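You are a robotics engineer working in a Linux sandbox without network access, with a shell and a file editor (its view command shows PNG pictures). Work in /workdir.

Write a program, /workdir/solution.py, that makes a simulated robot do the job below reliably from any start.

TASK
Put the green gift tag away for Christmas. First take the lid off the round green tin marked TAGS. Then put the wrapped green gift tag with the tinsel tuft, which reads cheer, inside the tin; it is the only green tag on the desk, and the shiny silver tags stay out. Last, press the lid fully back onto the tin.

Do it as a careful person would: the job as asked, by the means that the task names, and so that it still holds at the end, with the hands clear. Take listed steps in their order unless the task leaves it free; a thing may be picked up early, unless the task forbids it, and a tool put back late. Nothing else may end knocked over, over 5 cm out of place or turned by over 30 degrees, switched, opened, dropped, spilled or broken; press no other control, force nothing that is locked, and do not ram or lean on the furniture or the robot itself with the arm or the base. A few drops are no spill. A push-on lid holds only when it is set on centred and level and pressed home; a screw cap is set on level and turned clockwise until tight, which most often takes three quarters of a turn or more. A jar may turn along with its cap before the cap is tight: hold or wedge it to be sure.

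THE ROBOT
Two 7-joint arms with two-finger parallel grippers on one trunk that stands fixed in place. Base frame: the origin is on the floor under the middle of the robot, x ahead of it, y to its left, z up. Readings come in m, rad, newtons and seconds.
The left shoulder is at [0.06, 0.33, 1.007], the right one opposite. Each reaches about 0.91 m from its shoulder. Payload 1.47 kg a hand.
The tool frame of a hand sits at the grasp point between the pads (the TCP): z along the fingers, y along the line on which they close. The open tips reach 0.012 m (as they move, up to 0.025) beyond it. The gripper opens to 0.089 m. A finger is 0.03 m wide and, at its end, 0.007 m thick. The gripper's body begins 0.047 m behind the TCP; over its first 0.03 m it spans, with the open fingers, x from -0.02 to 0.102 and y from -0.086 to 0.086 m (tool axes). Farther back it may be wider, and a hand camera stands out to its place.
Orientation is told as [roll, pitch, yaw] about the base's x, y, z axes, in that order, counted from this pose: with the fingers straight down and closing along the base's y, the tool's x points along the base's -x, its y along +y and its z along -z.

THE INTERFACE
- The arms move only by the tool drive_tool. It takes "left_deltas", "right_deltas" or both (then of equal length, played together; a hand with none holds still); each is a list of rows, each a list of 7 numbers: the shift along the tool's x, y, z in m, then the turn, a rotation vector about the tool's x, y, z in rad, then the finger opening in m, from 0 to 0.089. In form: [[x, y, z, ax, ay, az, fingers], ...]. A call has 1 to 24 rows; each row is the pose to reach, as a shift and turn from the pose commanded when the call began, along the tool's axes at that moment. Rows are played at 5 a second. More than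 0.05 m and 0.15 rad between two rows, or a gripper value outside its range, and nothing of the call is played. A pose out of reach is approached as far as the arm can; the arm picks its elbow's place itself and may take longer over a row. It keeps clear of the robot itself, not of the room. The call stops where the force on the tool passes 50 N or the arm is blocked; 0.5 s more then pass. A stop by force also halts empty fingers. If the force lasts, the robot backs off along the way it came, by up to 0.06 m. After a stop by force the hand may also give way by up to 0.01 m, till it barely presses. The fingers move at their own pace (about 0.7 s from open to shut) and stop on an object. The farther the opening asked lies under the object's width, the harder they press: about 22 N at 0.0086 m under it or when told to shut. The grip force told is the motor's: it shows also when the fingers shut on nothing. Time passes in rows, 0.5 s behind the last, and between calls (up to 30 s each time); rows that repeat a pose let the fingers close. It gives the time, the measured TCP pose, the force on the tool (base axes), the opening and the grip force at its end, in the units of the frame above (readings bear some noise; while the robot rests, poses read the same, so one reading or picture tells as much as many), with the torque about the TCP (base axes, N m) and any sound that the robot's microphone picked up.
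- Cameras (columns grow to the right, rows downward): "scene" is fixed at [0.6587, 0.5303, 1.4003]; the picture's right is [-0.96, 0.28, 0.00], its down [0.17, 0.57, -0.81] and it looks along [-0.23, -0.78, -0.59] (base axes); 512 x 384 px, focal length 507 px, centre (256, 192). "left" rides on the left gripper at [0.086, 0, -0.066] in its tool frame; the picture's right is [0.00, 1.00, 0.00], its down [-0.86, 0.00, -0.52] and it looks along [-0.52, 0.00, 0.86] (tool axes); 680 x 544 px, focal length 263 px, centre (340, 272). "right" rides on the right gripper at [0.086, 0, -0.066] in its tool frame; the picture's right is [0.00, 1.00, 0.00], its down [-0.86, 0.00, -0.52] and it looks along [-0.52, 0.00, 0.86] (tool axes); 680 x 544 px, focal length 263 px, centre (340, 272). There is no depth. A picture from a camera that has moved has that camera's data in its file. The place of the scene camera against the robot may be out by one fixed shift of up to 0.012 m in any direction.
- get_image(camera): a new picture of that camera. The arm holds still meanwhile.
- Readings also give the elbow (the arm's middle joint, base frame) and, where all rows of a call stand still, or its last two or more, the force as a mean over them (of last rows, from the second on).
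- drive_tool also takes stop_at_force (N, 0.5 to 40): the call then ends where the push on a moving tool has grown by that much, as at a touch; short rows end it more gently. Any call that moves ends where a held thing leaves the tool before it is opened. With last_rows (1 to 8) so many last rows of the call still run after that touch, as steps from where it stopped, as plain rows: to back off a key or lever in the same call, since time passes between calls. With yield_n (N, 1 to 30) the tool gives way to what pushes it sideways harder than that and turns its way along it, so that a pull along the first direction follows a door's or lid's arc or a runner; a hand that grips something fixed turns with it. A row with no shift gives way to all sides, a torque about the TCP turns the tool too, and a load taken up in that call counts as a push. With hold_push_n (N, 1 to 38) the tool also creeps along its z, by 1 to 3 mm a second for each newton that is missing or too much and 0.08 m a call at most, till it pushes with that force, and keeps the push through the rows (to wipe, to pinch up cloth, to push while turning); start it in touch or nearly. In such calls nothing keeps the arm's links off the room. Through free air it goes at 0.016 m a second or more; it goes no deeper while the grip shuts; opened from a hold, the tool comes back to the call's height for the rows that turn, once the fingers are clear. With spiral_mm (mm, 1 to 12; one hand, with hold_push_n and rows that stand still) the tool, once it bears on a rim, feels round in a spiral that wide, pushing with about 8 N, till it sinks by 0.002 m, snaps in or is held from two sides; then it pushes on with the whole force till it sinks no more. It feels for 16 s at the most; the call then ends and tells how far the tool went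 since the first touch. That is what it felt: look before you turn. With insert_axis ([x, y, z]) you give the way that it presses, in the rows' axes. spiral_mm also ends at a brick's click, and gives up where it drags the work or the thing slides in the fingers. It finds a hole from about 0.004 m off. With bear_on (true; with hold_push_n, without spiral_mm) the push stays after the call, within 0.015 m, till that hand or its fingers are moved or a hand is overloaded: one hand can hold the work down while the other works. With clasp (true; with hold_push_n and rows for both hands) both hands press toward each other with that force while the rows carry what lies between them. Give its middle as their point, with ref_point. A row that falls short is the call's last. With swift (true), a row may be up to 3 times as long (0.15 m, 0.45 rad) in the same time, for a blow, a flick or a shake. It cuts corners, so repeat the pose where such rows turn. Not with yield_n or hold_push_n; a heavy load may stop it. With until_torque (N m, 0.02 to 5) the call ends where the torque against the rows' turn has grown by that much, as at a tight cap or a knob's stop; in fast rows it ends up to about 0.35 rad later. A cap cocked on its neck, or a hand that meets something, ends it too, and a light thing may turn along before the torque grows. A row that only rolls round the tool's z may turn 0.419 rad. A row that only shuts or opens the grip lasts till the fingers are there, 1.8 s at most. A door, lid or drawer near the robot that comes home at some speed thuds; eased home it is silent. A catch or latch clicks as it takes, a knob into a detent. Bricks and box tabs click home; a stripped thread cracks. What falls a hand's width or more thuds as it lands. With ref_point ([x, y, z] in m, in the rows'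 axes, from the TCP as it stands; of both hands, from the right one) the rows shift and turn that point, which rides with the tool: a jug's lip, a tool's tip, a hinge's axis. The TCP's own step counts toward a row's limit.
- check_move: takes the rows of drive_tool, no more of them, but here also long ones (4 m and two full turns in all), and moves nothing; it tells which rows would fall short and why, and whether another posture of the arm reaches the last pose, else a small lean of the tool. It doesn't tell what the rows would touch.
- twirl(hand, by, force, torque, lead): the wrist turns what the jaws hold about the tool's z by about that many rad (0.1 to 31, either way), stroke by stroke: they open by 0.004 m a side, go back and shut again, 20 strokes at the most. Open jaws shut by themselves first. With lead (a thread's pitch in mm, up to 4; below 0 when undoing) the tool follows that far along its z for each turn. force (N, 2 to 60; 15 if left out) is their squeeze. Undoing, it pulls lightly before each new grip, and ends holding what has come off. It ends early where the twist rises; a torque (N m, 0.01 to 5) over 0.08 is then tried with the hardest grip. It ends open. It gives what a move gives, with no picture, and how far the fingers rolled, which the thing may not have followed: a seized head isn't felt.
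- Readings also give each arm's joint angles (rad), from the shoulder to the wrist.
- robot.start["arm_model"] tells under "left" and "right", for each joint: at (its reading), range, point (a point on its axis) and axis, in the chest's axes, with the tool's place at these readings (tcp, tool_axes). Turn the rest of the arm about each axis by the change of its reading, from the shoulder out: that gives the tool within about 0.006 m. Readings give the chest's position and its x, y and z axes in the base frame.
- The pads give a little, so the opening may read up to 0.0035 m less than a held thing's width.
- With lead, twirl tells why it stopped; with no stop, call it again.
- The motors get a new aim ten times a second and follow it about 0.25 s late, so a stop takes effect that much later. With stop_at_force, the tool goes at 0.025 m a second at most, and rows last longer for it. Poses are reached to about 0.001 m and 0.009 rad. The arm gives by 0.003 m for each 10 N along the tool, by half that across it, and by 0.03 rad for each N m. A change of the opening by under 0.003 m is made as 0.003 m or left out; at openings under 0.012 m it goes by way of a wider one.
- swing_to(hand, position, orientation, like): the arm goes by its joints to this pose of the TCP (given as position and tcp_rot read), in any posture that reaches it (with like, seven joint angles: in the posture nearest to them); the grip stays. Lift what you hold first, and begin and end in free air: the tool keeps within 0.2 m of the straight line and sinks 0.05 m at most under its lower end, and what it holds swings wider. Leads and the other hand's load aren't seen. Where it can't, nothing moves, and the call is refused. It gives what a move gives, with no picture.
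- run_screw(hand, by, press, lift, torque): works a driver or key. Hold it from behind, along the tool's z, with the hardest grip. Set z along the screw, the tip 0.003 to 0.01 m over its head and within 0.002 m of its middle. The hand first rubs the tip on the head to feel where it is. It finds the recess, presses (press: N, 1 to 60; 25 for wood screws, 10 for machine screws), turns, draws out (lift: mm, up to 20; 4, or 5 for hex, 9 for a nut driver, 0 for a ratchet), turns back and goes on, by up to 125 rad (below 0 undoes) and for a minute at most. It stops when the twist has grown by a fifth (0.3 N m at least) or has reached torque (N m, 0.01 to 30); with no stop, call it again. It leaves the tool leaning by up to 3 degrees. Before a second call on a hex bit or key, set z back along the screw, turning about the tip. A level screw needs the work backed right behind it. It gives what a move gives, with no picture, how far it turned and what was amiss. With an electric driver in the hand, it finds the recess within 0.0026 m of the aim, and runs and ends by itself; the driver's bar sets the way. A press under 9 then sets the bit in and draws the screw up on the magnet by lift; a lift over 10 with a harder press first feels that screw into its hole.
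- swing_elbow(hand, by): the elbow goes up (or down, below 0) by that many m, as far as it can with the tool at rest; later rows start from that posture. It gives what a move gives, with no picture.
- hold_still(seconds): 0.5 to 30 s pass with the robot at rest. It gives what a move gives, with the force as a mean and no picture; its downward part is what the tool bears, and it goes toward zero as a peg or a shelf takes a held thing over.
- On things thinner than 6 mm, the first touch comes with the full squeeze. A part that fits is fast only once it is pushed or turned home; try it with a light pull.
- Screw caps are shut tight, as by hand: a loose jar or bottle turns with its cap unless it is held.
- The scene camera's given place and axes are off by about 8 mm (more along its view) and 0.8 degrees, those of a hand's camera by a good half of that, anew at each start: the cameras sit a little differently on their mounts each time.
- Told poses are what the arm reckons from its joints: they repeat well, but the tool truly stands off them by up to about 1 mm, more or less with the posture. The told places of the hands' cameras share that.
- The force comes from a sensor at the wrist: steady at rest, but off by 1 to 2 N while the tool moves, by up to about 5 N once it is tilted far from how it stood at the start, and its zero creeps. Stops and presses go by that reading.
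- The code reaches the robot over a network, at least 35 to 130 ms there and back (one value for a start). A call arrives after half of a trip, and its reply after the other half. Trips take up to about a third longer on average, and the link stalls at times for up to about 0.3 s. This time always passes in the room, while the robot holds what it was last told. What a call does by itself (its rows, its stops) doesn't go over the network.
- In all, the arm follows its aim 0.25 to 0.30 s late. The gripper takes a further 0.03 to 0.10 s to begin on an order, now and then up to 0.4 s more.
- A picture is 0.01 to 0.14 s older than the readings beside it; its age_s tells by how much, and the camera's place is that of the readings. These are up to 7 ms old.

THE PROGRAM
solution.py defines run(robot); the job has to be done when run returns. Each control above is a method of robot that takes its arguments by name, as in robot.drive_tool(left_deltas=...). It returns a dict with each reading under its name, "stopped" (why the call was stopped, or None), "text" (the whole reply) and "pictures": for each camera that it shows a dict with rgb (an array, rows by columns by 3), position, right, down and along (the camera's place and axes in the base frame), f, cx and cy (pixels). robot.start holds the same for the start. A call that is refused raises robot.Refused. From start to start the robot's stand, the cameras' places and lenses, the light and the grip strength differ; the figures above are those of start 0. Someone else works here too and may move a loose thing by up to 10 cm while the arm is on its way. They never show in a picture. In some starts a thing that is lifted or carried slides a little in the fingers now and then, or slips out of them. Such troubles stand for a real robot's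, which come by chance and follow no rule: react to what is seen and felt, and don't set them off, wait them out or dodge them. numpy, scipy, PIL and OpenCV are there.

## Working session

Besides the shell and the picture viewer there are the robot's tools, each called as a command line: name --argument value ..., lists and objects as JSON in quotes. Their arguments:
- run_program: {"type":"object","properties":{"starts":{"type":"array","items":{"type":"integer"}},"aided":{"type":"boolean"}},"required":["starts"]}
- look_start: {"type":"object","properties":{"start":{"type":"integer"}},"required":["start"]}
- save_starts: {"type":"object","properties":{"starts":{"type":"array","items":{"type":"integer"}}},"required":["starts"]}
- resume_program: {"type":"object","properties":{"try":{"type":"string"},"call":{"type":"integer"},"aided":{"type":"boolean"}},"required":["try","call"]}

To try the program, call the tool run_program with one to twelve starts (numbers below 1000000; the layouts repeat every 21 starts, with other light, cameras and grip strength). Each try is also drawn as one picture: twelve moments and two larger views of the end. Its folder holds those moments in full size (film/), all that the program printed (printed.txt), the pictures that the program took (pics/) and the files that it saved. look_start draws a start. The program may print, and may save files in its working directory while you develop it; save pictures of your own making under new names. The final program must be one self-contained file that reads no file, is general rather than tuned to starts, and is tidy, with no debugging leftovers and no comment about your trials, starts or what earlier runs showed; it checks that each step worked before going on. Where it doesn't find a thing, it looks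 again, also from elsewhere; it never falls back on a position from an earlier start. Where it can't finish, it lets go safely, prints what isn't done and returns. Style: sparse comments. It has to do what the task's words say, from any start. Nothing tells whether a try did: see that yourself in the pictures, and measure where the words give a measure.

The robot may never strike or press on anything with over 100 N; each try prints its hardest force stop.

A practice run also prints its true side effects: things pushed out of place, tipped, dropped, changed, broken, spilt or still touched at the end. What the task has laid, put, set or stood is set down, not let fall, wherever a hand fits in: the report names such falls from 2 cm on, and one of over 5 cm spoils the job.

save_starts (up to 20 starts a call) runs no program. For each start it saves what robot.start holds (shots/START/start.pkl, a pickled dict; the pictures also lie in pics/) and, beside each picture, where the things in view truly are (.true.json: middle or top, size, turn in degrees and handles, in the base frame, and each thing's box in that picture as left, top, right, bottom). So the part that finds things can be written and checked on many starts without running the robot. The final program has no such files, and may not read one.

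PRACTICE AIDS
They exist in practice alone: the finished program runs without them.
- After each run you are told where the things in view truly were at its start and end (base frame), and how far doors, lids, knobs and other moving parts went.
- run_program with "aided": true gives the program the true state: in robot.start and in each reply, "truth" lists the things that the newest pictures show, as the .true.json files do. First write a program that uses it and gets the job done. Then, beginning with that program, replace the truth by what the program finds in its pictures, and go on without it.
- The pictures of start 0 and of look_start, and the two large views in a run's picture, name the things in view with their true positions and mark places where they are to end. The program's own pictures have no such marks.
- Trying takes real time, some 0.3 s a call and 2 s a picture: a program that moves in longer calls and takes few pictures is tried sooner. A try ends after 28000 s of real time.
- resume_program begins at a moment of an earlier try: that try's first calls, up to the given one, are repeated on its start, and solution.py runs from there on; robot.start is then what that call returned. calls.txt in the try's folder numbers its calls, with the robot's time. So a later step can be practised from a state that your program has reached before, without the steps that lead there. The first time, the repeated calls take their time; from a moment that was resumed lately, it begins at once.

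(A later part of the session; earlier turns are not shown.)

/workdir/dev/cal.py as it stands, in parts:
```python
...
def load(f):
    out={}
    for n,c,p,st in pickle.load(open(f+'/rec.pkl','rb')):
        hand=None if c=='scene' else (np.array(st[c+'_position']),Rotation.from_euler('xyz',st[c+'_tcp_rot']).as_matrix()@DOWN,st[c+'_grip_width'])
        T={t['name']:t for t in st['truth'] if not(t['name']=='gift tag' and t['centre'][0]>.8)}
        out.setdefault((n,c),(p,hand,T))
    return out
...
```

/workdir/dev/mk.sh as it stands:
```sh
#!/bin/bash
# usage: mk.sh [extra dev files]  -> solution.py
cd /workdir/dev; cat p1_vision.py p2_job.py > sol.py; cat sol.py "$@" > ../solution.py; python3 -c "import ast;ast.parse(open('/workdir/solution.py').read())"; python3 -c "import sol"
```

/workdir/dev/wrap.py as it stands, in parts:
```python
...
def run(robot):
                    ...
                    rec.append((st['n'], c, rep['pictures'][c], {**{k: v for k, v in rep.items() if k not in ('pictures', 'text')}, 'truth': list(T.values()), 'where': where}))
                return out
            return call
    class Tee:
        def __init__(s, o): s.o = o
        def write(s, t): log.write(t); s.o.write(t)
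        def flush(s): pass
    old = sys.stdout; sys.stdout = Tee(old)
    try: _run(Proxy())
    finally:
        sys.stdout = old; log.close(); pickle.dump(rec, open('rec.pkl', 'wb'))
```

```bash
cd /workdir && cut -c1-230 runs/011_start0/log.txt | head -150
```

```text
1 0s survey scene| 345.6 -184.3 1116.1 | 0 0 -0 | w88.7 F[0.0, 0.0, 0.0]  | lid 620 -150 847 y-90 t0 | tin 620 -150 801 y-90 t0 | tag 600 90 833 y-90 t0
2 0s survey/view right| 345.6 -184.3 1116.1 | 0 0 -0 | w88.7 F[0.0, 0.0, 0.0]  | lid 620 -150 847 y-90 t0 | tin 620 -150 801 y-90 t0 | tag 600 90 833 y-90 t0
3 0s survey/view left| 345.6 -184.3 1116.1 | 0 0 -0 | w88.7 F[0.0, 0.0, 0.0]  | lid 620 -150 847 y-90 t0 | tin 620 -150 801 y-90 t0 | tag 600 90 833 y-90 t0
4 3s survey/move | 420.6 449.9 1120.4 | -0 0 -0 | w88.7 F[0.2, -0.6, 0.1]  | lid 620 -150 847 y-90 t0 | tin 620 -150 801 y-90 t0 | tag 600 90 833 y-90 t0
5 5s survey/swing | 563.0 -213.6 1035.4 | -0 -0 -90 | w88.7 F[0.1, -0.4, 0.1]  | lid 620 -150 847 y-90 t0 | tin 620 -150 801 y-90 t0 | tag 600 90 833 y-90 t0
6 7s survey/locate_lid/locate/look_at/travel/move | 623.1 -171.8 942.0 | 0 -0 -90 | w88.7 F[-0.1, -0.1, -0.2]  | lid 620 -150 847 y-90 t0 | tin 620 -150 801 y-90 t0 | tag 600 90 833 y-90 t0
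7 7s survey/locate_lid/locate/look_at/view right| 623.1 -171.8 942.0 | 0 -0 -90 | w88.7 F[-0.1, -0.1, -0.2]  | lid 620 -150 847 y-90 t0 | tin 620 -150 801 y-90 t0 | tag 600 90 833 y-90 t0
8 8s open_tin/locate_lid/locate/look_at/travel/move | 620.8 -169.5 975.9 | 0 0 -90 | w88.7 F[-0.2, -0.1, -0.1]  | lid 620 -150 847 y-90 t0 | tin 620 -150 801 y-90 t0 | tag 600 90 833 y-90 t0
9 8s open_tin/locate_lid/locate/look_at/view right| 620.8 -169.5 975.9 | 0 0 -90 | w88.7 F[-0.2, -0.1, -0.1]  | lid 620 -150 847 y-90 t0 | tin 620 -150 801 y-90 t0 | tag 600 90 833 y-90 t0
10 8s open_tin/lift_lid/choose_parking scene| 620.8 -169.5 975.9 | 0 0 -90 | w88.7 F[-0.2, -0.1, -0.1]  | lid 620 -150 847 y-90 t0 | tin 620 -150 801 y-90 t0 | tag 600 90 833 y-90 t0
11 11s open_tin/lift_lid/choose_parking/look_at/travel/move | 579.1 -419.1 1009.2 | -0 0 -90 | w88.7 F[0.3, 0.8, 0.4]  | lid 620 -150 847 y-90 t0 | tin 620 -150 801 y-90 t0 | tag 600 90 833 y-90 t0
12 11s open_tin/lift_lid/choose_parking/look_at/travel/move | 580.4 -420.6 1007.9 | -0 0 -90 | w88.7 F[-0.1, -0.1, 0.1]  | lid 620 -150 847 y-90 t0 | tin 620 -150 801 y-90 t0 | tag 600 90 833 y-90 t0
13 12s open_tin/lift_lid/choose_parking/look_at/travel/move | 580.4 -419.1 1008.7 | 0 -0 -90 | w88.7 F[0.3, 0.1, -0.1]  | lid 620 -150 847 y-90 t0 | tin 620 -150 801 y-90 t0 | tag 600 90 833 y-90 t0
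14 12s open_tin/lift_lid/choose_parking/look_at/view right| 580.4 -419.1 1008.7 | 0 -0 -90 | w88.7 F[0.3, 0.1, -0.1]  | lid 620 -150 847 y-90 t0 | tin 620 -150 801 y-90 t0 | tag 600 90 833 y-90 t0
15 15s open_tin/lift_lid/touch_lid/travel/move | 621.2 -149.6 924.9 | 0 0 -90 | w40.3 F[0.0, -0.4, 0.0]  | lid 620 -150 847 y-90 t0 | tin 620 -150 801 y-90 t0 | tag 600 90 833 y-90 t0
16 16s open_tin/lift_lid/touch_lid/travel/move | 620.5 -148.6 923.5 | -0 0 -90 | w40.3 F[0.2, -0.2, -0.1]  | lid 620 -150 847 y-90 t0 | tin 620 -150 801 y-90 t0 | tag 600 90 833 y-90 t0
17 16s open_tin/lift_lid/touch_lid/view right| 620.5 -148.6 923.5 | -0 0 -90 | w40.3 F[0.2, -0.2, -0.1]  | lid 620 -150 847 y-90 t0 | tin 620 -150 801 y-90 t0 | tag 600 90 833 y-90 t0
18 17s open_tin/lift_lid/touch_lid/move | 618.9 -149.4 893.2 | 0 -0 -90 | w40.3 F[0.1, 0.0, 0.1]  | lid 620 -150 847 y-90 t0 | tin 620 -150 801 y-90 t0 | tag 600 90 833 y-90 t0
19 18s open_tin/lift_lid/touch_lid/move | 621.0 -148.9 893.3 | -0 0 -90 | w40.3 F[0.2, -0.4, 0.2]  | lid 620 -150 847 y-90 t0 | tin 620 -150 801 y-90 t0 | tag 600 90 833 y-90 t0
20 21s open_tin/lift_lid/touch_lid/feel | 620.9 -150.3 872.7 | 0 0 -90 | w40.3 F[-0.4, -0.1, 0.7] STOP row's line, as far along as the tool got | lid 620 -150 847 y-90 t0 | tin 620 -150 801 y-90 t0 | tag 600 90 833 y-90 t0
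21 22s open_tin/lift_lid/touch_lid/feel | 620.9 -150.0 872.8 | 0 -0 -90 | w40.3 F[-0.2, -0.4, 0.2] STOP row's line, as far along as the tool got | lid 620 -150 847 y-90 t0 | tin 620 -150 801 y-90 t0 | tag 600 90 833 y-90 t0
22 23s open_tin/lift_lid | 620.8 -150.2 873.8 | 0 -0 -90 | w40.3 F[0.0, -0.4, 0.1]  | lid 620 -150 847 y-90 t0 | tin 620 -150 801 y-90 t0 | tag 600 90 833 y-90 t0
23 24s open_tin/lift_lid/fingers | 620.9 -150.1 874.1 | 0 -0 -90 | w21.2 F[0.4, 0.0, 0.6]  | lid 621 -150 847 y-90 t0 | tin 621 -150 801 y-90 t0 | tag 600 90 833 y-90 t0
24 26s open_tin/lift_lid/move | 620.5 -150.2 909.4 | 0 -0 -90 | w21.2 F[0.2, -0.1, -1.2]  heard pop | lid 620 -150 882 y-90 t0 | tin 620 -150 801 y-90 t0 | tag 600 90 833 y-90 t0
25 27s open_tin/put_down/travel/move | 619.8 -150.4 917.3 | -0 -0 -90 | w21.2 F[-0.2, -0.3, -1.2]  | lid 619 -151 890 y-90 t0 | tin 620 -150 801 y-90 t0 | tag 600 90 833 y-90 t0
26 28s open_tin/put_down/travel/move | 621.7 -149.9 918.2 | 0 -0 -90 | w21.2 F[-0.1, -0.1, -1.3]  | lid 621 -150 891 y-90 t0 | tin 620 -150 801 y-90 t0 | tag 600 90 833 y-90 t0
27 28s open_tin/put_down/travel/move | 620.0 -150.3 918.4 | -0 -0 -90 | w21.2 F[0.4, -0.1, -1.5]  | lid 620 -151 891 y-90 t0 | tin 620 -150 801 y-90 t0 | tag 600 90 833 y-90 t0
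28 32s open_tin/put_down/travel/move | 580.3 -398.3 918.6 | 0 0 -90 | w21.2 F[0.1, 0.0, -1.0]  | lid 580 -398 891 y-90 t1 | tin 620 -150 801 y-90 t0 | tag 600 90 833 y-90 t0
29 32s open_tin/put_down/travel/move | 580.8 -400.5 918.0 | 0 -0 -90 | w21.2 F[0.1, -0.3, -1.1]  | lid 581 -401 891 y-90 t0 | tin 620 -150 801 y-90 t0 | tag 600 90 833 y-90 t0
30 34s open_tin/put_down/travel/move | 580.4 -400.0 827.3 | 0 0 -90 | w21.2 F[-0.3, -0.7, -1.2]  | lid 580 -400 800 y-90 t0 | tin 620 -150 801 y-90 t0 | tag 600 90 833 y-90 t0
31 37s open_tin/put_down/feel | 579.8 -398.5 803.0 | 0 0 -90 | w21.2 F[0.3, -0.3, -0.5] STOP row's line, as far along as the tool got | lid 580 -398 776 y-90 t0 | tin 620 -150 801 y-90 t0 | tag 600 90 833 y-90 t0
32 38s open_tin/put_down/feel | 579.7 -398.5 802.9 | 0 0 -90 | w21.2 F[-0.5, 0.0, 0.4] STOP row's line, as far along as the tool got | lid 580 -398 776 y-90 t0 | tin 620 -150 801 y-90 t0 | tag 600 90 833 y-90 t0
33 39s open_tin/put_down/fingers | 579.7 -398.5 802.9 | 0 0 -90 | w40.0 F[0.0, -0.2, 0.2]  | lid 580 -398 776 y-90 t0 | tin 620 -150 801 y-90 t0 | tag 600 90 833 y-90 t0
34 40s open_tin/put_down/move | 579.8 -399.4 843.4 | -0 0 -90 | w40.0 F[0.1, -0.1, 0.2]  | lid 580 -398 776 y-90 t0 | tin 620 -150 801 y-90 t0 | tag 600 90 833 y-90 t0
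35 41s tin_is_open/locate_lid/locate/look_at/travel/move | 579.6 -398.1 917.8 | -0 0 -90 | w40.0 F[-0.2, 0.0, -0.1]  | lid 580 -398 776 y-90 t0 | tin 620 -150 801 y-90 t0 | tag 600 90 833 y-90 t0
36 42s tin_is_open/locate_lid/locate/look_at/travel/move | 580.4 -399.6 918.2 | -0 0 -90 | w40.0 F[0.0, -0.1, 0.1]  | lid 580 -398 776 y-90 t0 | tin 620 -150 801 y-90 t0 | tag 600 90 833 y-90 t0
37 44s tin_is_open/locate_lid/locate/look_at/travel/move | 580.6 -419.9 918.0 | -0 -0 -90 | w88.7 F[-0.1, 0.2, 0.1]  | lid 580 -398 776 y-90 t0 | tin 620 -150 801 y-90 t0 | tag 600 90 833 y-90 t0
38 44s tin_is_open/locate_lid/locate/look_at/travel/move | 580.1 -420.0 908.3 | 0 -0 -90 | w88.7 F[0.3, 0.0, 0.2]  | lid 580 -398 776 y-90 t0 | tin 620 -150 801 y-90 t0 | tag 600 90 833 y-90 t0
39 44s tin_is_open/locate_lid/locate/look_at/view right| 580.1 -420.0 908.3 | 0 -0 -90 | w88.7 F[0.3, 0.0, 0.2]  | lid 580 -398 776 y-90 t0 | tin 620 -150 801 y-90 t0 | tag 600 90 833 y-90 t0
40 46s tin_is_open/locate_tin/locate/look_at/travel/move | 579.9 -419.4 918.3 | 0 -0 -90 | w88.7 F[-0.1, -0.2, 0.1]  | lid 580 -398 776 y-90 t0 | tin 620 -150 801 y-90 t0 | tag 600 90 833 y-90 t0
41 48s tin_is_open/locate_tin/locate/look_at/travel/move | 620.5 -170.2 974.2 | 0 -0 -90 | w88.7 F[0.1, -0.5, 0.4]  | lid 580 -398 776 y-90 t0 | tin 620 -150 801 y-90 t0 | tag 600 90 833 y-90 t0
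42 48s tin_is_open/locate_tin/locate/look_at/view right| 620.5 -170.2 974.2 | 0 -0 -90 | w88.7 F[0.1, -0.5, 0.4]  | lid 580 -398 776 y-90 t0 | tin 620 -150 801 y-90 t0 | tag 600 90 833 y-90 t0
43 48s store_tag/locate_tag/locate/look_at/view right| 620.5 -170.2 974.2 | 0 -0 -90 | w88.7 F[0.1, -0.5, 0.4]  | lid 580 -398 776 y-90 t0 | tin 620 -150 801 y-90 t0 | tag 600 90 833 y-90 t0
44 52s store_tag/locate_tag/locate/look_at/travel/move | 556.3 50.2 996.8 | 30 1 -90 | w88.7 F[-0.4, -0.6, 0.6]  | lid 580 -398 776 y-90 t0 | tin 620 -150 801 y-90 t0 | tag 600 90 833 y-90 t0
45 52s store_tag/locate_tag/locate/look_at/view right| 556.3 50.2 996.8 | 30 1 -90 | w88.7 F[-0.4, -0.6, 0.6]  | lid 580 -398 776 y-90 t0 | tin 620 -150 801 y-90 t0 | tag 600 90 833 y-90 t0
46 56s store_tag/lift_tag/travel/move | 497.3 124.0 946.9 | 87 0 -90 | w29.6 F[0.0, -0.1, 1.3]  | lid 580 -398 776 y-90 t0 | tin 620 -150 801 y-90 t0 | tag 600 90 833 y-90 t0
47 57s store_tag/lift_tag/travel/move | 496.7 126.2 948.9 | 87 -0 -90 | w29.6 F[-0.1, -0.4, 1.1]  | lid 580 -398 776 y-90 t0 | tin 620 -150 801 y-90 t0 | tag 600 90 833 y-90 t0
48 58s store_tag/lift_tag/travel/move | 497.9 124.8 949.0 | 87 0 -90 | w29.6 F[0.1, -0.3, 1.2]  | lid 580 -398 776 y-90 t0 | tin 620 -150 801 y-90 t0 | tag 600 90 833 y-90 t0
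49 60s store_tag/lift_tag/travel/move | 498.4 124.1 835.8 | 87 0 -90 | w29.6 F[-0.1, -0.6, 1.0]  | lid 580 -398 776 y-90 t0 | tin 620 -150 801 y-90 t0 | tag 600 90 833 y-90 t0
50 62s store_tag/lift_tag/feel | 547.4 125.8 833.9 | 87 0 -90 | w29.6 F[0.2, -0.3, 1.3]  | lid 580 -398 776 y-90 t0 | tin 620 -150 801 y-90 t0 | tag 600 90 833 y-90 t0
51 63s store_tag/lift_tag/fingers | 547.4 125.8 833.9 | 87 0 -90 | w13.6 F[0.2, -0.3, 1.2]  | lid 580 -398 776 y-90 t0 | tin 620 -150 801 y-90 t0 | tag 600 90 833 y-90 t0
52 64s store_tag/lift_tag/fingers | 547.4 125.8 833.9 | 87 0 -90 | w1.7 F[0.2, -0.3, 1.3]  | lid 580 -398 776 y-90 t0 | tin 620 -150 801 y-90 t0 | tag 600 90 835 y-90 t3
53 66s store_tag/lift_tag/move | 548.4 124.8 884.2 | 87 0 -90 | w1.7 F[0.1, -0.4, 1.0]  | lid 580 -398 776 y-90 t0 | tin 620 -150 801 y-90 t0 | tag 602 90 885 y-89 t3
54 70s store_tag/lay_tag/move | 618.9 -109.5 968.8 | 33 -0 -115 | w1.7 F[0.1, -0.4, 0.3]  | lid 580 -398 776 y-90 t0 | tin 620 -150 801 y-90 t0 | tag 633 -156 927 y-115 t57
55 70s store_tag/lay_tag/view right| 618.9 -109.5 968.8 | 33 -0 -115 | w1.7 F[0.1, -0.4, 0.3]  | lid 580 -398 776 y-90 t0 | tin 620 -150 801 y-90 t0 | tag 633 -156 927 y-115 t57
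56 71s store_tag/lay_tag/move | 619.9 -110.0 967.9 | 33 0 -115 | w1.7 F[-0.1, -0.1, 0.5]  | lid 580 -398 776 y-90 t0 | tin 620 -150 801 y-90 t0 | tag 634 -156 925 y-115 t57
57 75s store_tag/lay_tag/feel | 619.7 -110.6 882.6 | 33 0 -115 | w1.7 F[-0.1, -0.1, 0.2]  | lid 580 -398 776 y-90 t0 | tin 620 -150 801 y-90 t0 | tag 634 -156 840 y-114 t57
58 78s store_tag/lay_tag/feel | 620.0 -109.3 853.8 | 33 0 -115 | w1.7 F[-0.2, -0.3, 1.2] STOP row's line, as far along as the tool got | lid 580 -398 776 y-90 t0 | tin 620 -150 801 y-90 t0 | tag 634 -155 812 y-115 t57
59 79s store_tag/lay_tag/feel | 619.6 -109.6 853.6 | 33 0 -115 | w1.7 F[-0.3, -0.4, 1.1] STOP row's line, as far along as the tool got | lid 580 -398 776 y-90 t0 | tin 620 -150 801 y-90 t0 | tag 634 -155 811 y-115 t57
60 80s store_tag/lay_tag/move | 619.3 -109.5 857.9 | 33 0 -115 | w1.7 F[0.1, 0.0, 0.1]  | lid 580 -398 776 y-90 t0 | tin 620 -150 801 y-90 t0 | tag 634 -155 815 y-115 t57
61 83s store_tag/lay_tag/feel | 644.9 -121.1 857.8 | 33 0 -115 | w1.7 F[0.1, -0.1, 0.1]  | lid 580 -398 776 y-90 t0 | tin 620 -150 801 y-90 t0 | tag 659 -167 815 y-115 t57
62 84s store_tag/lay_tag/feel | 644.8 -121.5 853.6 | 33 0 -115 | w1.7 F[-0.3, 0.4, 0.6]  | lid 580 -398 776 y-90 t0 | tin 620 -150 801 y-90 t0 | tag 658 -168 812 y-115 t57
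63 85s store_tag/lay_tag | 649.9 -124.5 857.2 | 33 0 -115 | w13.9 F[-0.1, 0.1, 0.1]  | lid 580 -398 776 y-90 t0 | tin 620 -150 801 y-90 t0 | tag 660 -168 811 y-117 t56
64 88s store_tag/lay_tag | 617.3 -108.4 819.5 | 10 -0 -115 | w22.9 F[-0.2, -0.1, 0.2]  | lid 580 -398 776 y-90 t0 | tin 620 -150 801 y-90 t0 | tag 644 -161 768 y-119 t0
65 91s store_tag/lay_tag/move | 612.5 -106.0 848.8 | 10 -0 -115 | w23.2 F[0.2, 0.0, 0.0]  | lid 580 -398 776 y-90 t0 | tin 620 -150 801 y-90 t0 | tag 644 -161 768 y-119 t0
66 92s tag_is_in/locate_tin/locate/look_at/travel/move | 613.1 -106.2 918.4 | 10 -0 -115 | w22.9 F[-0.1, -0.3, 0.4]  | lid 580 -398 776 y-90 t0 | tin 620 -150 801 y-90 t0 | tag 644 -161 768 y-119 t0
67 93s tag_is_in/locate_tin/locate/look_at/travel/move | 621.4 -169.1 976.2 | -0 0 -90 | w88.7 F[-0.1, -0.1, 0.2]  | lid 580 -398 776 y-90 t0 | tin 620 -150 801 y-90 t0 | tag 644 -161 768 y-119 t0
68 93s tag_is_in/locate_tin/locate/look_at/view right| 621.4 -169.1 976.2 | -0 0 -90 | w88.7 F[-0.1, -0.1, 0.2]  | lid 580 -398 776 y-90 t0 | tin 620 -150 801 y-90 t0 | tag 644 -161 768 y-119 t0
69 93s tag_is_in/view right| 621.4 -169.1 976.2 | -0 0 -90 | w88.7 F[-0.1, -0.1, 0.2]  | lid 580 -398 776 y-90 t0 | tin 620 -150 801 y-90 t0 | tag 644 -161 768 y-119 t0
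70 96s shut_tin/locate_lid/locate/look_at/travel/move | 579.7 -417.7 918.9 | 0 -0 -90 | w88.7 F[0.4, 0.0, 0.3]  | lid 580 -398 776 y-90 t0 | tin 620 -150 801 y-90 t0 | tag 644 -161 768 y-119 t0
71 97s shut_tin/locate_lid/locate/look_at/travel/move | 580.0 -417.7 904.4 | -0 -0 -90 | w88.7 F[-0.1, -0.1, 0.4]  | lid 580 -398 776 y-90 t0 | tin 620 -150 801 y-90 t0 | tag 644 -161 768 y-119 t0
72 97s shut_tin/locate_lid/locate/look_at/view right| 580.0 -417.7 904.4 | -0 -0 -90 | w88.7 F[-0.1, -0.1, 0.4]  | lid 580 -398 776 y-90 t0 | tin 620 -150 801 y-90 t0 | tag 644 -161 768 y-119 t0
73 98s shut_tin/tag_is_in/locate_tin/locate/look_at/travel/move | 580.3 -418.0 918.5 | 0 -0 -90 | w88.7 F[-0.2, 0.0, 0.3]  | lid 580 -398 776 y-90 t0 | tin 620 -150 801 y-90 t0 | tag 644 -161 768 y-119 t0
74 100s shut_tin/tag_is_in/locate_tin/locate/look_at/travel/move | 621.7 -170.8 974.5 | 0 -0 -90 | w88.7 F[0.2, 0.1, 0.2]  | lid 580 -398 776 y-90 t0 | tin 620 -150 801 y-90 t0 | tag 644 -161 768 y-119 t0
75 101s shut_tin/tag_is_in/locate_tin/locate/look_at/travel/move | 620.5 -169.2 973.3 | 0 0 -90 | w88.7 F[0.1, 0.1, 0.2]  | lid 580 -398 776 y-90 t0 | tin 620 -150 801 y-90 t0 | tag 644 -161 768 y-119 t0
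76 101s shut_tin/tag_is_in/locate_tin/locate/look_at/view right| 620.5 -169.2 973.3 | 0 0 -90 | w88.7 F[0.1, 0.1, 0.2]  | lid 580 -398 776 y-90 t0 | tin 620 -150 801 y-90 t0 | tag 644 -161 768 y-119 t0
77 101s shut_tin/tag_is_in/view right| 620.5 -169.2 973.3 | 0 0 -90 | w88.7 F[0.1, 0.1, 0.2]  | lid 580 -398 776 y-90 t0 | tin 620 -150 801 y-90 t0 | tag 644 -161 768 y-119 t0
78 103s shut_tin/locate_lid/locate/look_at/travel/move | 580.4 -418.2 918.9 | 0 0 -90 | w88.7 F[0.2, 0.3, 0.4]  | lid 580 -398 776 y-90 t0 | tin 620 -150 801 y-90 t0 | tag 644 -161 768 y-119 t0
79 104s shut_tin/locate_lid/locate/look_at/travel/move | 579.7 -418.4 904.5 | -0 -0 -90 | w88.7 F[0.2, -0.1, 0.5]  | lid 580 -398 776 y-90 t0 | tin 620 -150 801 y-90 t0 | tag 644 -161 768 y-119 t0
80 104s shut_tin/locate_lid/locate/look_at/view right| 579.7 -418.4 904.5 | -0 -0 -90 | w88.7 F[0.2, -0.1, 0.5]  | lid 580 -398 776 y-90 t0 | tin 620 -150 801 y-90 t0 | tag 644 -161 768 y-119 t0
81 105s shut_tin/lift_lid/touch_lid/travel/move | 580.0 -418.3 917.9 | 0 -0 -90 | w88.7 F[0.3, 0.1, 0.3]  | lid 580 -398 776 y-90 t0 | tin 620 -150 801 y-90 t0 | tag 644 -161 768 y-119 t0
82 107s shut_tin/lift_lid/touch_lid/travel/move | 580.1 -397.7 918.8 | 0 0 -90 | w39.7 F[0.1, 0.1, 0.2]  | lid 580 -398 776 y-90 t0 | tin 620 -150 801 y-90 t0 | tag 644 -161 768 y-119 t0
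83 108s shut_tin/lift_lid/touch_lid/travel/move | 580.0 -397.5 851.6 | -0 0 -90 | w39.7 F[-0.2, -0.2, 0.2]  | lid 580 -398 776 y-90 t0 | tin 620 -150 801 y-90 t0 | tag 644 -161 768 y-119 t0
84 108s shut_tin/lift_lid/touch_lid/view right| 580.0 -397.5 851.6 | -0 0 -90 | w39.7 F[-0.2, -0.2, 0.2]  | lid 580 -398 776 y-90 t0 | tin 620 -150 801 y-90 t0 | tag 644 -161 768 y-119 t0
85 110s shut_tin/lift_lid/touch_lid/move | 580.0 -398.1 822.1 | -0 0 -90 | w39.7 F[0.1, 0.1, 0.3]  | lid 580 -398 776 y-90 t0 | tin 620 -150 801 y-90 t0 | tag 644 -161 768 y-119 t0
86 112s shut_tin/lift_lid/touch_lid/feel | 579.8 -397.1 801.7 | 0 0 -90 | w39.7 F[-0.3, -0.4, 0.8] STOP row's line, as far along as the tool got | lid 580 -398 776 y-90 t0 | tin 620 -150 801 y-90 t0 | tag 644 -161 768 y-119 t0
87 114s shut_tin/lift_lid/touch_lid/feel | 579.8 -397.1 801.7 | 0 0 -90 | w39.7 F[-0.2, -0.4, 0.7] STOP row's line, as far along as the tool got | lid 580 -398 776 y-90 t0 | tin 620 -150 801 y-90 t0 | tag 644 -161 768 y-119 t0
88 114s shut_tin/lift_lid | 579.9 -396.8 803.0 | 0 0 -90 | w39.7 F[0.2, 0.0, 0.3]  | lid 580 -398 776 y-90 t0 | tin 620 -150 801 y-90 t0 | tag 644 -161 768 y-119 t0
89 116s shut_tin/lift_lid/fingers | 579.9 -396.8 803.1 | 0 0 -90 | w21.2 F[0.5, -0.1, 0.4]  | lid 580 -398 776 y-90 t0 | tin 620 -150 801 y-90 t0 | tag 644 -161 768 y-119 t0
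90 118s shut_tin/lift_lid/move | 580.2 -397.5 837.8 | 0 0 -90 | w21.2 F[0.2, 0.0, -1.3]  | lid 580 -399 811 y-90 t0 | tin 620 -150 801 y-90 t0 | tag 644 -161 768 y-119 t0
91 119s shut_tin/seat_lid/travel/move | 579.5 -397.4 918.0 | -0 0 -90 | w21.2 F[0.2, 0.2, -1.3]  | lid 579 -399 891 y-90 t0 | tin 620 -150 801 y-90 t0 | tag 644 -161 768 y-119 t0
92 122s shut_tin/seat_lid/travel/move | 621.0 -149.8 919.1 | 0 -0 -90 | w21.2 F[0.2, -0.1, -1.0]  | lid 621 -151 892 y-90 t0 | tin 620 -150 801 y-90 t0 | tag 644 -161 768 y-119 t0
93 123s shut_tin/seat_lid/travel/move | 619.9 -150.0 915.2 | -0 0 -90 | w21.2 F[0.0, 0.1, -0.8]  | lid 620 -151 888 y-90 t0 | tin 620 -150 801 y-90 t0 | tag 644 -161 768 y-119 t0
94 123s shut_tin/seat_lid/view right| 619.9 -150.0 915.2 | -0 0 -90 | w21.2 F[0.0, 0.1, -0.8]  | lid 620 -151 888 y-90 t0 | tin 620 -150 801 y-90 t0 | tag 644 -161 768 y-119 t0
95 124s shut_tin/seat_lid/move | 621.3 -149.0 913.9 | -0 0 -90 | w21.2 F[0.1, 0.3, -1.1]  | lid 621 -150 887 y-90 t0 | tin 620 -150 801 y-90 t0 | tag 644 -161 768 y-119 t0
96 126s shut_tin/seat_lid/move | 621.0 -148.9 897.2 | -0 0 -90 | w21.2 F[0.1, 0.0, -1.1]  | lid 621 -150 870 y-90 t0 | tin 620 -150 801 y-90 t0 | tag 644 -161 768 y-119 t0
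97 128s shut_tin/seat_lid/feel | 621.2 -148.5 874.9 | -0 0 -90 | w21.2 F[-0.6, -0.1, 0.6] STOP row's line, as far along as the tool got | lid 621 -150 848 y-90 t0 | tin 620 -150 801 y-90 t0 | tag 644 -161 768 y-119 t0
98 130s shut_tin/seat_lid/feel | 621.0 -148.6 874.1 | -0 0 -90 | w21.2 F[-0.6, -0.4, -1.0] STOP row's line, as far along as the tool got heard snap | lid 621 -150 847 y-90 t0 | tin 621 -150 801 y-90 t0 | tag 645 -160 768 y-119 t0
99 131s shut_tin/seat_lid/fingers | 621.2 -147.7 875.0 | -0 0 -90 | w40.0 F[-0.1, 0.0, 0.1]  | lid 621 -150 847 y-90 t0 | tin 621 -150 801 y-90 t0 | tag 645 -160 768 y-119 t0
100 132s shut_tin/move | 621.1 -147.6 883.3 | 0 0 -90 | w40.0 F[0.2, 0.3, 0.2]  | lid 621 -150 847 y-90 t0 | tin 621 -150 801 y-90 t0 | tag 645 -160 768 y-119 t0
101 134s shut_tin/feel | 620.9 -147.8 872.8 | -0 0 -90 | w40.0 F[-0.2, 0.0, 1.1] STOP row's line, as far along as the tool got | lid 621 -150 847 y-90 t0 | tin 621 -150 801 y-90 t0 | tag 645 -160 768 y-119 t0
102 135s shut_tin/feel | 621.0 -147.8 872.8 | -0 0 -90 | w40.0 F[-0.1, 0.2, 0.9] STOP row's line, as far along as the tool got | lid 621 -150 847 y-90 t0 | tin 621 -150 801 y-90 t0 | tag 645 -160 768 y-119 t0
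103 138s shut_tin | 624.8 -147.4 872.5 | 0 0 -90 | w37.1 F[-10.2, -3.6, 32.1]  | lid 621 -150 847 y-90 t0 | tin 621 -150 801 y-90 t0 | tag 645 -160 768 y-119 t0
104 140s shut_tin/move | 618.3 -147.7 872.8 | 0 -0 -90 | w40.0 F[0.1, 0.1, 0.9] STOP e commanded pose is now the measured one | lid 621 -150 847 y-90 t0 | tin 621 -150 801 y-90 t0 | tag 645 -160 768 y-119 t0
Setback: the arm was stopped on its way
105 144s let_go/feel | 617.6 -147.2 912.0 | 0 -0 -90 | w40.3 F[0.1, 0.2, 0.2]  | lid 621 -150 847 y-90 t0 | tin 621 -150 801 y-90 t0 | tag 645 -160 768 y-119 t0
106 144s shut_tin/locate_lid/locate/look_at/travel/move | 618.8 -147.6 919.0 | 0 -0 -90 | w40.3 F[0.1, 0.2, 0.4]  | lid 621 -150 847 y-90 t0 | tin 621 -150 801 y-90 t0 | tag 645 -160 768 y-119 t0
107 145s shut_tin/locate_lid/locate/look_at/travel/move | 616.5 -147.0 917.5 | 0 -0 -90 | w40.3 F[0.0, 0.0, 0.2]  | lid 621 -150 847 y-90 t0 | tin 621 -150 801 y-90 t0 | tag 645 -160 768 y-119 t0
108 146s shut_tin/locate_lid/locate/look_at/travel/move | 617.5 -147.3 918.9 | 0 -0 -90 | w40.3 F[0.0, 0.1, 0.6]  | lid 621 -150 847 y-90 t0 | tin 621 -150 801 y-90 t0 | tag 645 -160 768 y-119 t0
109 148s shut_tin/locate_lid/locate/look_at/travel/move | 621.4 -169.8 973.4 | 0 -0 -90 | w88.7 F[0.0, 0.1, 0.3]  | lid 621 -150 847 y-90 t0 | tin 621 -150 801 y-90 t0 | tag 645 -160 768 y-119 t0
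110 148s shut_tin/locate_lid/locate/look_at/view right| 621.4 -169.8 973.4 | 0 -0 -90 | w88.7 F[0.0, 0.1, 0.3]  | lid 621 -150 847 y-90 t0 | tin 621 -150 801 y-90 t0 | tag 645 -160 768 y-119 t0
111 149s shut_tin/touch_lid/travel/move | 620.3 -149.1 922.5 | -0 0 -90 | w40.0 F[0.4, 0.2, 0.4]  | lid 621 -150 847 y-90 t0 | tin 621 -150 801 y-90 t0 | tag 645 -160 768 y-119 t0
112 149s shut_tin/touch_lid/view right| 620.3 -149.1 922.5 | -0 0 -90 | w40.0 F[0.4, 0.2, 0.4]  | lid 621 -150 847 y-90 t0 | tin 621 -150 801 y-90 t0 | tag 645 -160 768 y-119 t0
113 151s shut_tin/touch_lid/move | 621.5 -149.2 894.1 | 0 0 -90 | w40.0 F[0.1, 0.8, 0.6]  | lid 621 -150 847 y-90 t0 | tin 621 -150 801 y-90 t0 | tag 645 -160 768 y-119 t0
114 153s shut_tin/touch_lid/feel | 621.8 -149.4 872.6 | 0 0 -90 | w40.0 F[-0.2, 0.1, 0.9] STOP row's line, as far along as the tool got | lid 621 -150 847 y-90 t0 | tin 621 -150 801 y-90 t0 | tag 645 -160 768 y-119 t0
115 154s shut_tin/touch_lid/feel | 621.8 -149.4 872.6 | 0 0 -90 | w40.0 F[-0.1, 0.2, 1.0] STOP row's line, as far along as the tool got | lid 621 -150 847 y-90 t0 | tin 621 -150 801 y-90 t0 | tag 645 -160 768 y-119 t0
116 156s shut_tin/move | 621.4 -149.6 880.8 | 0 0 -90 | w40.0 F[0.1, 0.0, 0.3]  | lid 621 -150 847 y-90 t0 | tin 621 -150 801 y-90 t0 | tag 645 -160 768 y-119 t0
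117 157s shut_tin/feel | 622.0 -150.0 872.8 | 0 0 -90 | w40.0 F[0.3, 0.2, 0.8] STOP row's line, as far along as the tool got | lid 621 -150 847 y-90 t0 | tin 621 -150 801 y-90 t0 | tag 645 -160 768 y-119 t0
118 158s shut_tin/feel | 621.9 -149.8 872.8 | -0 -0 -90 | w40.0 F[-0.2, 0.3, 1.1] STOP row's line, as far along as the tool got | lid 621 -150 847 y-90 t0 | tin 621 -150 801 y-90 t0 | tag 645 -160 768 y-119 t0
119 162s shut_tin | 626.0 -149.4 871.3 | 1 0 -90 | w43.5 F[-6.9, -1.8, 29.8]  | lid 621 -150 847 y-90 t0 | tin 621 -150 801 y-90 t0 | tag 645 -160 768 y-119 t0
120 163s shut_tin/move | 618.8 -149.8 872.9 | 0 -0 -90 | w39.7 F[1.1, 0.3, 1.9] STOP e commanded pose is now the measured one | lid 621 -150 847 y-90 t0 | tin 621 -150 801 y-90 t0 | tag 645 -160 768 y-119 t0
Setback: the arm was stopped on its way
121 167s let_go/feel | 618.2 -149.8 913.1 | 0 -0 -90 | w39.7 F[-0.2, 0.4, 0.4]  | lid 621 -150 847 y-90 t0 | tin 621 -150 801 y-90 t0 | tag 645 -160 768 y-119 t0
122 168s shut_tin/locate_lid/locate/look_at/travel/move | 618.1 -149.7 918.3 | 0 -0 -90 | w39.7 F[-0.1, 0.2, 0.3]  | lid 621 -150 847 y-90 t0 | tin 621 -150 801 y-90 t0 | tag 645 -160 768 y-119 t0
123 169s shut_tin/locate_lid/locate/look_at/travel/move | 621.1 -169.7 973.0 | -0 0 -90 | w88.7 F[-0.2, 0.2, 0.4]  | lid 621 -150 847 y-90 t0 | tin 621 -150 801 y-90 t0 | tag 645 -160 768 y-119 t0
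124 169s shut_tin/locate_lid/locate/look_at/view right| 621.1 -169.7 973.0 | -0 0 -90 | w88.7 F[-0.2, 0.2, 0.4]  | lid 621 -150 847 y-90 t0 | tin 621 -150 801 y-90 t0 | tag 645 -160 768 y-119 t0
125 171s shut_tin/touch_lid/travel/move | 621.6 -149.3 924.3 | 0 -0 -90 | w39.7 F[0.1, -0.3, 0.8]  | lid 621 -150 847 y-90 t0 | tin 621 -150 801 y-90 t0 | tag 645 -160 768 y-119 t0
126 171s shut_tin/touch_lid/view right| 621.6 -149.3 924.3 | 0 -0 -90 | w39.7 F[0.1, -0.3, 0.8]  | lid 621 -150 847 y-90 t0 | tin 621 -150 801 y-90 t0 | tag 645 -160 768 y-119 t0
127 173s shut_tin/touch_lid/move | 621.5 -149.4 891.7 | 0 0 -90 | w39.7 F[0.1, 0.2, 0.7]  | lid 621 -150 847 y-90 t0 | tin 621 -150 801 y-90 t0 | tag 645 -160 768 y-119 t0
128 174s shut_tin/touch_lid/move | 621.3 -149.5 894.3 | 0 0 -90 | w39.7 F[-0.1, 0.4, 0.5]  | lid 621 -150 847 y-90 t0 | tin 621 -150 801 y-90 t0 | tag 645 -160 768 y-119 t0
129 176s shut_tin/touch_lid/feel | 621.3 -149.3 872.8 | 0 -0 -90 | w39.7 F[0.3, 0.2, 1.2] STOP row's line, as far along as the tool got | lid 621 -150 847 y-90 t0 | tin 621 -150 801 y-90 t0 | tag 645 -160 768 y-119 t0
130 177s shut_tin/touch_lid/feel | 621.1 -149.2 872.9 | 0 -0 -90 | w39.7 F[-0.3, 0.3, 1.0] STOP row's line, as far along as the tool got | lid 621 -150 847 y-90 t0 | tin 621 -150 801 y-90 t0 | tag 645 -160 768 y-119 t0
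131 178s shut_tin/move | 621.5 -148.9 880.6 | -0 -0 -90 | w39.7 F[0.1, 0.3, 0.5]  | lid 621 -150 847 y-90 t0 | tin 621 -150 801 y-90 t0 | tag 645 -160 768 y-119 t0
132 180s shut_tin/feel | 621.0 -149.5 872.8 | -0 0 -90 | w39.7 F[0.1, 0.3, 1.2] STOP row's line, as far along as the tool got | lid 621 -150 847 y-90 t0 | tin 621 -150 801 y-90 t0 | tag 645 -160 768 y-119 t0
133 181s shut_tin/feel | 621.1 -149.5 872.7 | 0 0 -90 | w39.7 F[-0.2, 0.3, 1.2] STOP row's line, as far along as the tool got | lid 621 -150 847 y-90 t0 | tin 621 -150 801 y-90 t0 | tag 645 -160 768 y-119 t0
134 185s shut_tin | 625.3 -148.9 872.6 | 0 0 -90 | w38.3 F[-7.6, -4.3, 29.9]  | lid 621 -150 847 y-90 t0 | tin 621 -150 801 y-90 t0 | tag 645 -160 768 y-119 t0
135 186s shut_tin/move | 621.2 -148.8 873.0 | 1 -0 -90 | w40.0 F[0.7, 0.1, 1.6] STOP e commanded pose is now the measured one | lid 621 -150 847 y-90 t0 | tin 621 -150 801 y-90 t0 | tag 645 -160 768 y-119 t0
Setback: the arm was stopped on its way
136 190s let_go/feel | 620.7 -148.9 912.1 | 1 -0 -90 | w40.0 F[0.1, 0.2, 0.3]  | lid 621 -150 847 y-90 t0 | tin 621 -150 801 y-90 t0 | tag 645 -160 768 y-119 t0
137 191s shut_tin/locate_lid/locate/look_at/travel/move | 620.7 -148.8 918.5 | 1 -0 -90 | w40.0 F[0.0, 0.3, 0.4]  | lid 621 -150 847 y-90 t0 | tin 621 -150 801 y-90 t0 | tag 645 -160 768 y-119 t0
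138 192s shut_tin/locate_lid/locate/look_at/travel/move | 620.8 -170.4 973.0 | -0 0 -90 | w88.7 F[0.3, 0.2, 0.3]  | lid 621 -150 847 y-90 t0 | tin 621 -150 801 y-90 t0 | tag 645 -160 768 y-119 t0
139 192s shut_tin/locate_lid/locate/look_at/view right| 620.8 -170.4 973.0 | -0 0 -90 | w88.7 F[0.3, 0.2, 0.3]  | lid 621 -150 847 y-90 t0 | tin 621 -150 801 y-90 t0 | tag 645 -160 768 y-119 t0
140 193s shut_tin/touch_lid/travel/move | 621.8 -148.5 924.6 | 0 0 -90 | w40.0 F[0.1, 0.1, 1.0]  | lid 621 -150 847 y-90 t0 | tin 621 -150 801 y-90 t0 | tag 645 -160 768 y-119 t0
141 194s shut_tin/touch_lid/travel/move | 622.1 -150.2 922.4 | 0 0 -90 | w40.0 F[0.1, 0.3, 0.6]  | lid 621 -150 847 y-90 t0 | tin 621 -150 801 y-90 t0 | tag 645 -160 768 y-119 t0
142 195s shut_tin/touch_lid/travel/move | 621.7 -148.8 923.6 | -0 0 -90 | w40.0 F[0.2, 0.2, 0.8]  | lid 621 -150 847 y-90 t0 | tin 621 -150 801 y-90 t0 | tag 645 -160 768 y-119 t0
143 195s shut_tin/touch_lid/view right| 621.7 -148.8 923.6 | -0 0 -90 | w40.0 F[0.2, 0.2, 0.8]  | lid 621 -150 847 y-90 t0 | tin 621 -150 801 y-90 t0 | tag 645 -160 768 y-119 t0
144 196s shut_tin/touch_lid/move | 621.6 -148.8 892.6 | -0 -0 -90 | w40.0 F[0.0, 0.2, 0.6]  | lid 621 -150 847 y-90 t0 | tin 621 -150 801 y-90 t0 | tag 645 -160 768 y-119 t0
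145 199s shut_tin/touch_lid/feel | 622.2 -149.5 872.8 | -0 -0 -90 | w40.3 F[0.0, 0.2, 1.3] STOP row's line, as far along as the tool got | lid 621 -150 847 y-90 t0 | tin 621 -150 801 y-90 t0 | tag 645 -160 768 y-119 t0
146 200s shut_tin/touch_lid/feel | 622.0 -149.6 872.8 | 0 0 -90 | w40.0 F[0.1, 0.1, 1.3] STOP row's line, as far along as the tool got | lid 621 -150 847 y-90 t0 | tin 621 -150 801 y-90 t0 | tag 645 -160 768 y-119 t0
147 201s shut_tin/move | 622.0 -149.8 880.6 | 0 0 -90 | w40.0 F[0.1, 0.2, 0.7]  | lid 621 -150 847 y-90 t0 | tin 621 -150 801 y-90 t0 | tag 645 -160 768 y-119 t0
```

```bash
cd /workdir
cat > dev/i_pull.py <<'E'
def inject(robot, name, kw, where, st, T):
    if where.endswith('lift_lid/move'):
        out=[]
        for i in range(22):
            r=robot.drive_tool(right_deltas=[[0,0,-.0003,0,0,0,0]]*3)
            t=[x for x in r['truth'] if x['name']=='tag tin'][0]
            out.append('%.1f'%r['right_mean force'][2]+(str(r['heard']) if r.get('heard') else ''))
            if r.get('heard'): break
        print(' '.join(out), t['centre'])
        raise SystemExit
E
dev/mk.sh wrap.py i_pull.py; sed -i 's/raise SystemExit/st["stop"]=1; raise KeyboardInterrupt/' solution.py; sed -i 's/    try: _run(Proxy())/    try: _run(Proxy())\n    except KeyboardInterrupt: pass/' solution.py dev/wrap.py; grep -n "^10[34]\b" runs/011_start0/calls.txt | cut -c1-400
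```

```text
103:103 138.3 s drive_tool
104:104 140.2 s drive_tool
```

run_program --starts '[0,1,2,29]' --aided true

```text
start 0: the program ran to its end; ended at 51 s after 43 calls; force stops 0; side effects: tag tin/cap is still touched; picture: runs/012_start0/film.png
truly, at the start (base frame, m): tag tin middle [0.62, -0.15, 0.801], turned -90.0 degrees; gift tag middle [0.6, 0.09, 0.833], turned -90.0 degrees; jar lid middle [0.6, 0.09, 0.822], turned -90.0 degrees; pearl beads jar middle [0.6, 0.09, 0.792], turned -90.0 degrees; lid middle [0.62, -0.15, 0.847], turned -90.0 degrees
truly, at the end (base frame, m): tag tin middle [0.621, -0.15, 0.801], turned -90.0 degrees; gift tag middle [0.6, 0.09, 0.833], turned -90.0 degrees; lid middle [0.621, -0.151, 0.853], turned -90.0 degrees; jar lid middle [0.6, 0.09, 0.822], turned -90.0 degrees; pearl beads jar middle [0.6, 0.09, 0.792], turned -90.0 degrees; cover of the winter card middle [0.847, -0.07, 0.763], turned to -0.0 degrees (shut 0.0, open 170.0); winter card middle [0.847, -0.07, 0.762], turned -90.0 degrees; craft mat middle [0.9, -0.05, 0.76], turned -90.0 degrees; gift tag middle [0.896, 0.085, 0.771], turned -76.0 degrees; gift tag middle [0.993, -0.096, 0.771], turned -106.0 degrees; gift tag middle [0.972, 0.015, 0.768], turned -70.0 degrees; gift tag middle [0.989, -0.024, 0.773], turned -67.0 degrees; paper sheet middle [0.781, 0.205, 0.761], its own corners [[0.76, 0.332, 0.759], [0.657, 0.238, 0.759], [0.802, 0.078, 0.762], [0.905, 0.172, 0.762]], 100% lying open; paper sheet middle [0.784, 0.21, 0.761], its own corners [[0.76, 0.336, 0.759], [0.659, 0.24, 0.759], [0.807, 0.083, 0.762], [0.909, 0.179, 0.762]], 100% lying open
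truly, parts that move: cover of the winter card turns from 0 (shut) to 170 (open) degrees: -0 at the start, -0 to -0 on the way, -0 at the end
0.1 0.1 0.1 0.0 0.0 0.2 0.2 -1.4 -1.3 -1.3 -1.2 -1.2 -1.2 -1.2 -1.2 -1.2 -1.1 -1.2 -1.2 -1.2 -1.2 -1.2 [0.621, -0.15, 0.801]

start 1: the program ran to its end; ended at 48 s after 43 calls; force stops 0; side effects: tag tin/cap is still touched; picture: runs/012_start1/film.png
truly, at the start (base frame, m): tag tin middle [0.57, -0.05, 0.801], turned -90.0 degrees; gift tag middle [0.55, 0.19, 0.833], turned -90.0 degrees; lid middle [0.57, -0.05, 0.847], turned -90.0 degrees; jar lid middle [0.55, 0.19, 0.822], turned -90.0 degrees; pearl beads jar middle [0.55, 0.19, 0.792], turned -90.0 degrees
truly, at the end (base frame, m): tag tin middle [0.57, -0.05, 0.801], turned -90.0 degrees; gift tag middle [0.55, 0.19, 0.833], turned -90.0 degrees; lid middle [0.57, -0.05, 0.853], turned -90.0 degrees; pearl beads jar middle [0.55, 0.19, 0.792], turned -90.0 degrees; cover of the winter card middle [0.798, 0.03, 0.763], turned to -0.0 degrees (shut 0.0, open 170.0); winter card middle [0.798, 0.03, 0.762], turned -90.0 degrees; craft mat middle [0.85, 0.05, 0.76], turned -90.0 degrees; gift tag middle [0.846, 0.185, 0.771], turned -76.0 degrees; gift tag middle [0.943, 0.004, 0.771], turned -106.0 degrees; gift tag middle [0.922, 0.115, 0.768], turned -70.0 degrees; gift tag middle [0.939, 0.076, 0.773], turned -67.0 degrees; paper sheet middle [0.731, 0.305, 0.761], its own corners [[0.71, 0.432, 0.759], [0.607, 0.338, 0.759], [0.752, 0.178, 0.762], [0.855, 0.272, 0.762]], 100% lying open; paper sheet middle [0.734, 0.31, 0.761], its own corners [[0.71, 0.436, 0.759], [0.609, 0.34, 0.759], [0.757, 0.183, 0.762], [0.859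, 0.279, 0.762]], 100% lying open
truly, parts that move: cover of the winter card turns from 0 (shut) to 170 (open) degrees: -0 at the start, -0 to -0 on the way, -0 at the end
-0.2 -0.2 -0.2 -0.1 0.1 0.2 -1.5 -1.6 -1.6 -1.6 -1.6 -1.7 -1.7 -1.8 -1.8 -1.7 -1.8 -1.8 -1.8 -1.7 -1.8 -1.8 [0.57, -0.05, 0.801]

start 2: the program ran to its end; ended at 26 s after 23 calls; force stops 0; side effects: tag tin/cap is still touched; picture: runs/012_start2/film.png
truly, at the start (base frame, m): tag tin middle [0.62, -0.1, 0.801], turned -90.0 degrees; gift tag middle [0.6, 0.14, 0.833], turned -90.0 degrees; lid middle [0.62, -0.1, 0.847], turned -90.0 degrees; pearl beads jar middle [0.6, 0.14, 0.792], turned -90.0 degrees
truly, at the end (base frame, m): tag tin middle [0.619, -0.1, 0.801], turned -90.0 degrees; gift tag middle [0.6, 0.14, 0.833], turned -90.0 degrees; lid middle [0.619, -0.1, 0.848], turned -90.0 degrees; pearl beads jar middle [0.6, 0.14, 0.792], turned -90.0 degrees; cover of the winter card middle [0.848, -0.02, 0.763], turned to -0.0 degrees (shut 0.0, open 170.0); winter card middle [0.848, -0.02, 0.762], turned -90.0 degrees; craft mat middle [0.9, 0.0, 0.76], turned -90.0 degrees; gift tag middle [0.896, 0.135, 0.771], turned -76.0 degrees; gift tag middle [0.993, -0.046, 0.771], turned -106.0 degrees; gift tag middle [0.972, 0.065, 0.768], turned -70.0 degrees; gift tag middle [0.989, 0.026, 0.773], turned -67.0 degrees; paper sheet middle [0.781, 0.255, 0.761], its own corners [[0.76, 0.382, 0.759], [0.657, 0.288, 0.759], [0.802, 0.128, 0.762], [0.905, 0.222, 0.762]], 100% lying open; paper sheet middle [0.784, 0.26, 0.761], its own corners [[0.76, 0.386, 0.759], [0.659, 0.29, 0.759], [0.807, 0.133, 0.762], [0.909, 0.229, 0.762]], 100%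 lying open
truly, parts that move: cover of the winter card turns from 0 (shut) to 170 (open) degrees: -0 at the start, -0 to -0 on the way, -0 at the end
0.8 0.5 0.4 -0.5pop [0.619, -0.1, 0.801]

start 29: the program ran to its end; ended at 53 s after 43 calls; force stops 0; side effects: tag tin/cap is still touched; picture: runs/012_start29/film.png
truly, at the start (base frame, m): tag tin middle [0.62, -0.1, 0.801], turned -90.0 degrees; gift tag middle [0.6, 0.14, 0.833], turned -90.0 degrees; lid middle [0.62, -0.1, 0.847], turned -90.0 degrees; pearl beads jar middle [0.6, 0.14, 0.792], turned -90.0 degrees
truly, at the end (base frame, m): tag tin middle [0.62, -0.1, 0.801], turned -90.0 degrees; gift tag middle [0.6, 0.14, 0.833], turned -90.0 degrees; lid middle [0.62, -0.1, 0.853], turned -90.0 degrees; pearl beads jar middle [0.6, 0.14, 0.792], turned -90.0 degrees; cover of the winter card middle [0.848, -0.02, 0.763], turned to -0.0 degrees (shut 0.0, open 170.0); winter card middle [0.848, -0.02, 0.762], turned -90.0 degrees; craft mat middle [0.9, 0.0, 0.76], turned -90.0 degrees; gift tag middle [0.896, 0.135, 0.771], turned -76.0 degrees; gift tag middle [0.993, -0.046, 0.771], turned -106.0 degrees; gift tag middle [0.972, 0.065, 0.768], turned -70.0 degrees; gift tag middle [0.989, 0.026, 0.773], turned -67.0 degrees; paper sheet middle [0.781, 0.255, 0.761], its own corners [[0.76, 0.382, 0.759], [0.657, 0.288, 0.759], [0.802, 0.128, 0.762], [0.905, 0.222, 0.762]], 100% lying open; paper sheet middle [0.784, 0.26, 0.761], its own corners [[0.76, 0.386, 0.759], [0.659, 0.29, 0.759], [0.807, 0.133, 0.762], [0.909, 0.229, 0.762]], 100% lying open
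truly, parts that move: cover of the winter card turns from 0 (shut) to 170 (open) degrees: -0 at the start, -0 to -0 on the way, -0 at the end
-0.1 -0.2 -0.2 0.1 0.5 0.5 -1.0 -1.1 -1.1 -1.2 -1.2 -1.2 -1.2 -1.3 -1.3 -1.3 -1.3 -1.3 -1.4 -1.4 -1.4 -1.4 [0.62, -0.1, 0.801]
```

```bash
cd /workdir && grep -H heard runs/012_*/log.txt | cut -c1-150; grep -h "swing" runs/012_start29/log.txt | cut -c1-150; python3 - <<'E'
import pickle
for n,c,p,st in pickle.load(open('/workdir/runs/012_start29/rec.pkl','rb')): print(n,c,st['right_joint angles'],st['right_elbow'])
E
```

```text
runs/012_start0/log.txt:21 24s open_tin/lift_lid/fingers | 621.2 -149.1 873.5 | 0 -0 -90 | w21.2 F[0.1, -0.1, 0.2]  heard pop | lid 621 -151 846 y-90 
runs/012_start1/log.txt:21 21s open_tin/lift_lid/fingers | 569.5 -49.8 872.8 | -0 -0 -90 | w21.1 F[-0.2, -0.4, -0.3]  heard pop | lid 570 -50 846 y-90
runs/012_start29/log.txt:21 24s open_tin/lift_lid/fingers | 620.3 -101.5 872.8 | 0 0 -90 | w21.2 F[-0.1, -0.2, -0.1]  heard pop | lid 620 -100 846 y-9
5 6s survey/swing | 546.2 -163.0 1050.7 | -0 0 -90 | w88.8 F[-0.4, -0.3, -0.1]  | lid 620 -100 847 y-90 t0 | tin 620 -100 801 y-90 t0 | tag 600 140 83
1 scene [1.506, -0.723, -0.897, 2.068, -0.543, 1.574, -2.391] [0.0899, -0.5012, 1.249]
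2 right [1.506, -0.723, -0.897, 2.068, -0.543, 1.574, -2.391] [0.0899, -0.5012, 1.249]
3 left [1.506, -0.723, -0.897, 2.068, -0.543, 1.574, -2.391] [0.0899, -0.5012, 1.249]
8 right [0.768, 0.435, -0.503, 1.552, 0.215, 1.21, -1.346] [0.196, -0.234, 1.253]
10 right [0.723, 0.485, -0.492, 1.419, 0.239, 1.297, -1.353] [0.2099, -0.2309, 1.2448]
11 scene [0.723, 0.485, -0.492, 1.419, 0.239, 1.297, -1.353] [0.2099, -0.2309, 1.2448]
13 right [0.524, 0.188, -0.658, 1.735, 0.115, 1.258, -1.737] [0.159, -0.31, 1.2868]
16 right [0.764, 0.543, -0.496, 1.497, 0.272, 1.169, -1.346] [0.215, -0.2159, 1.234]
```

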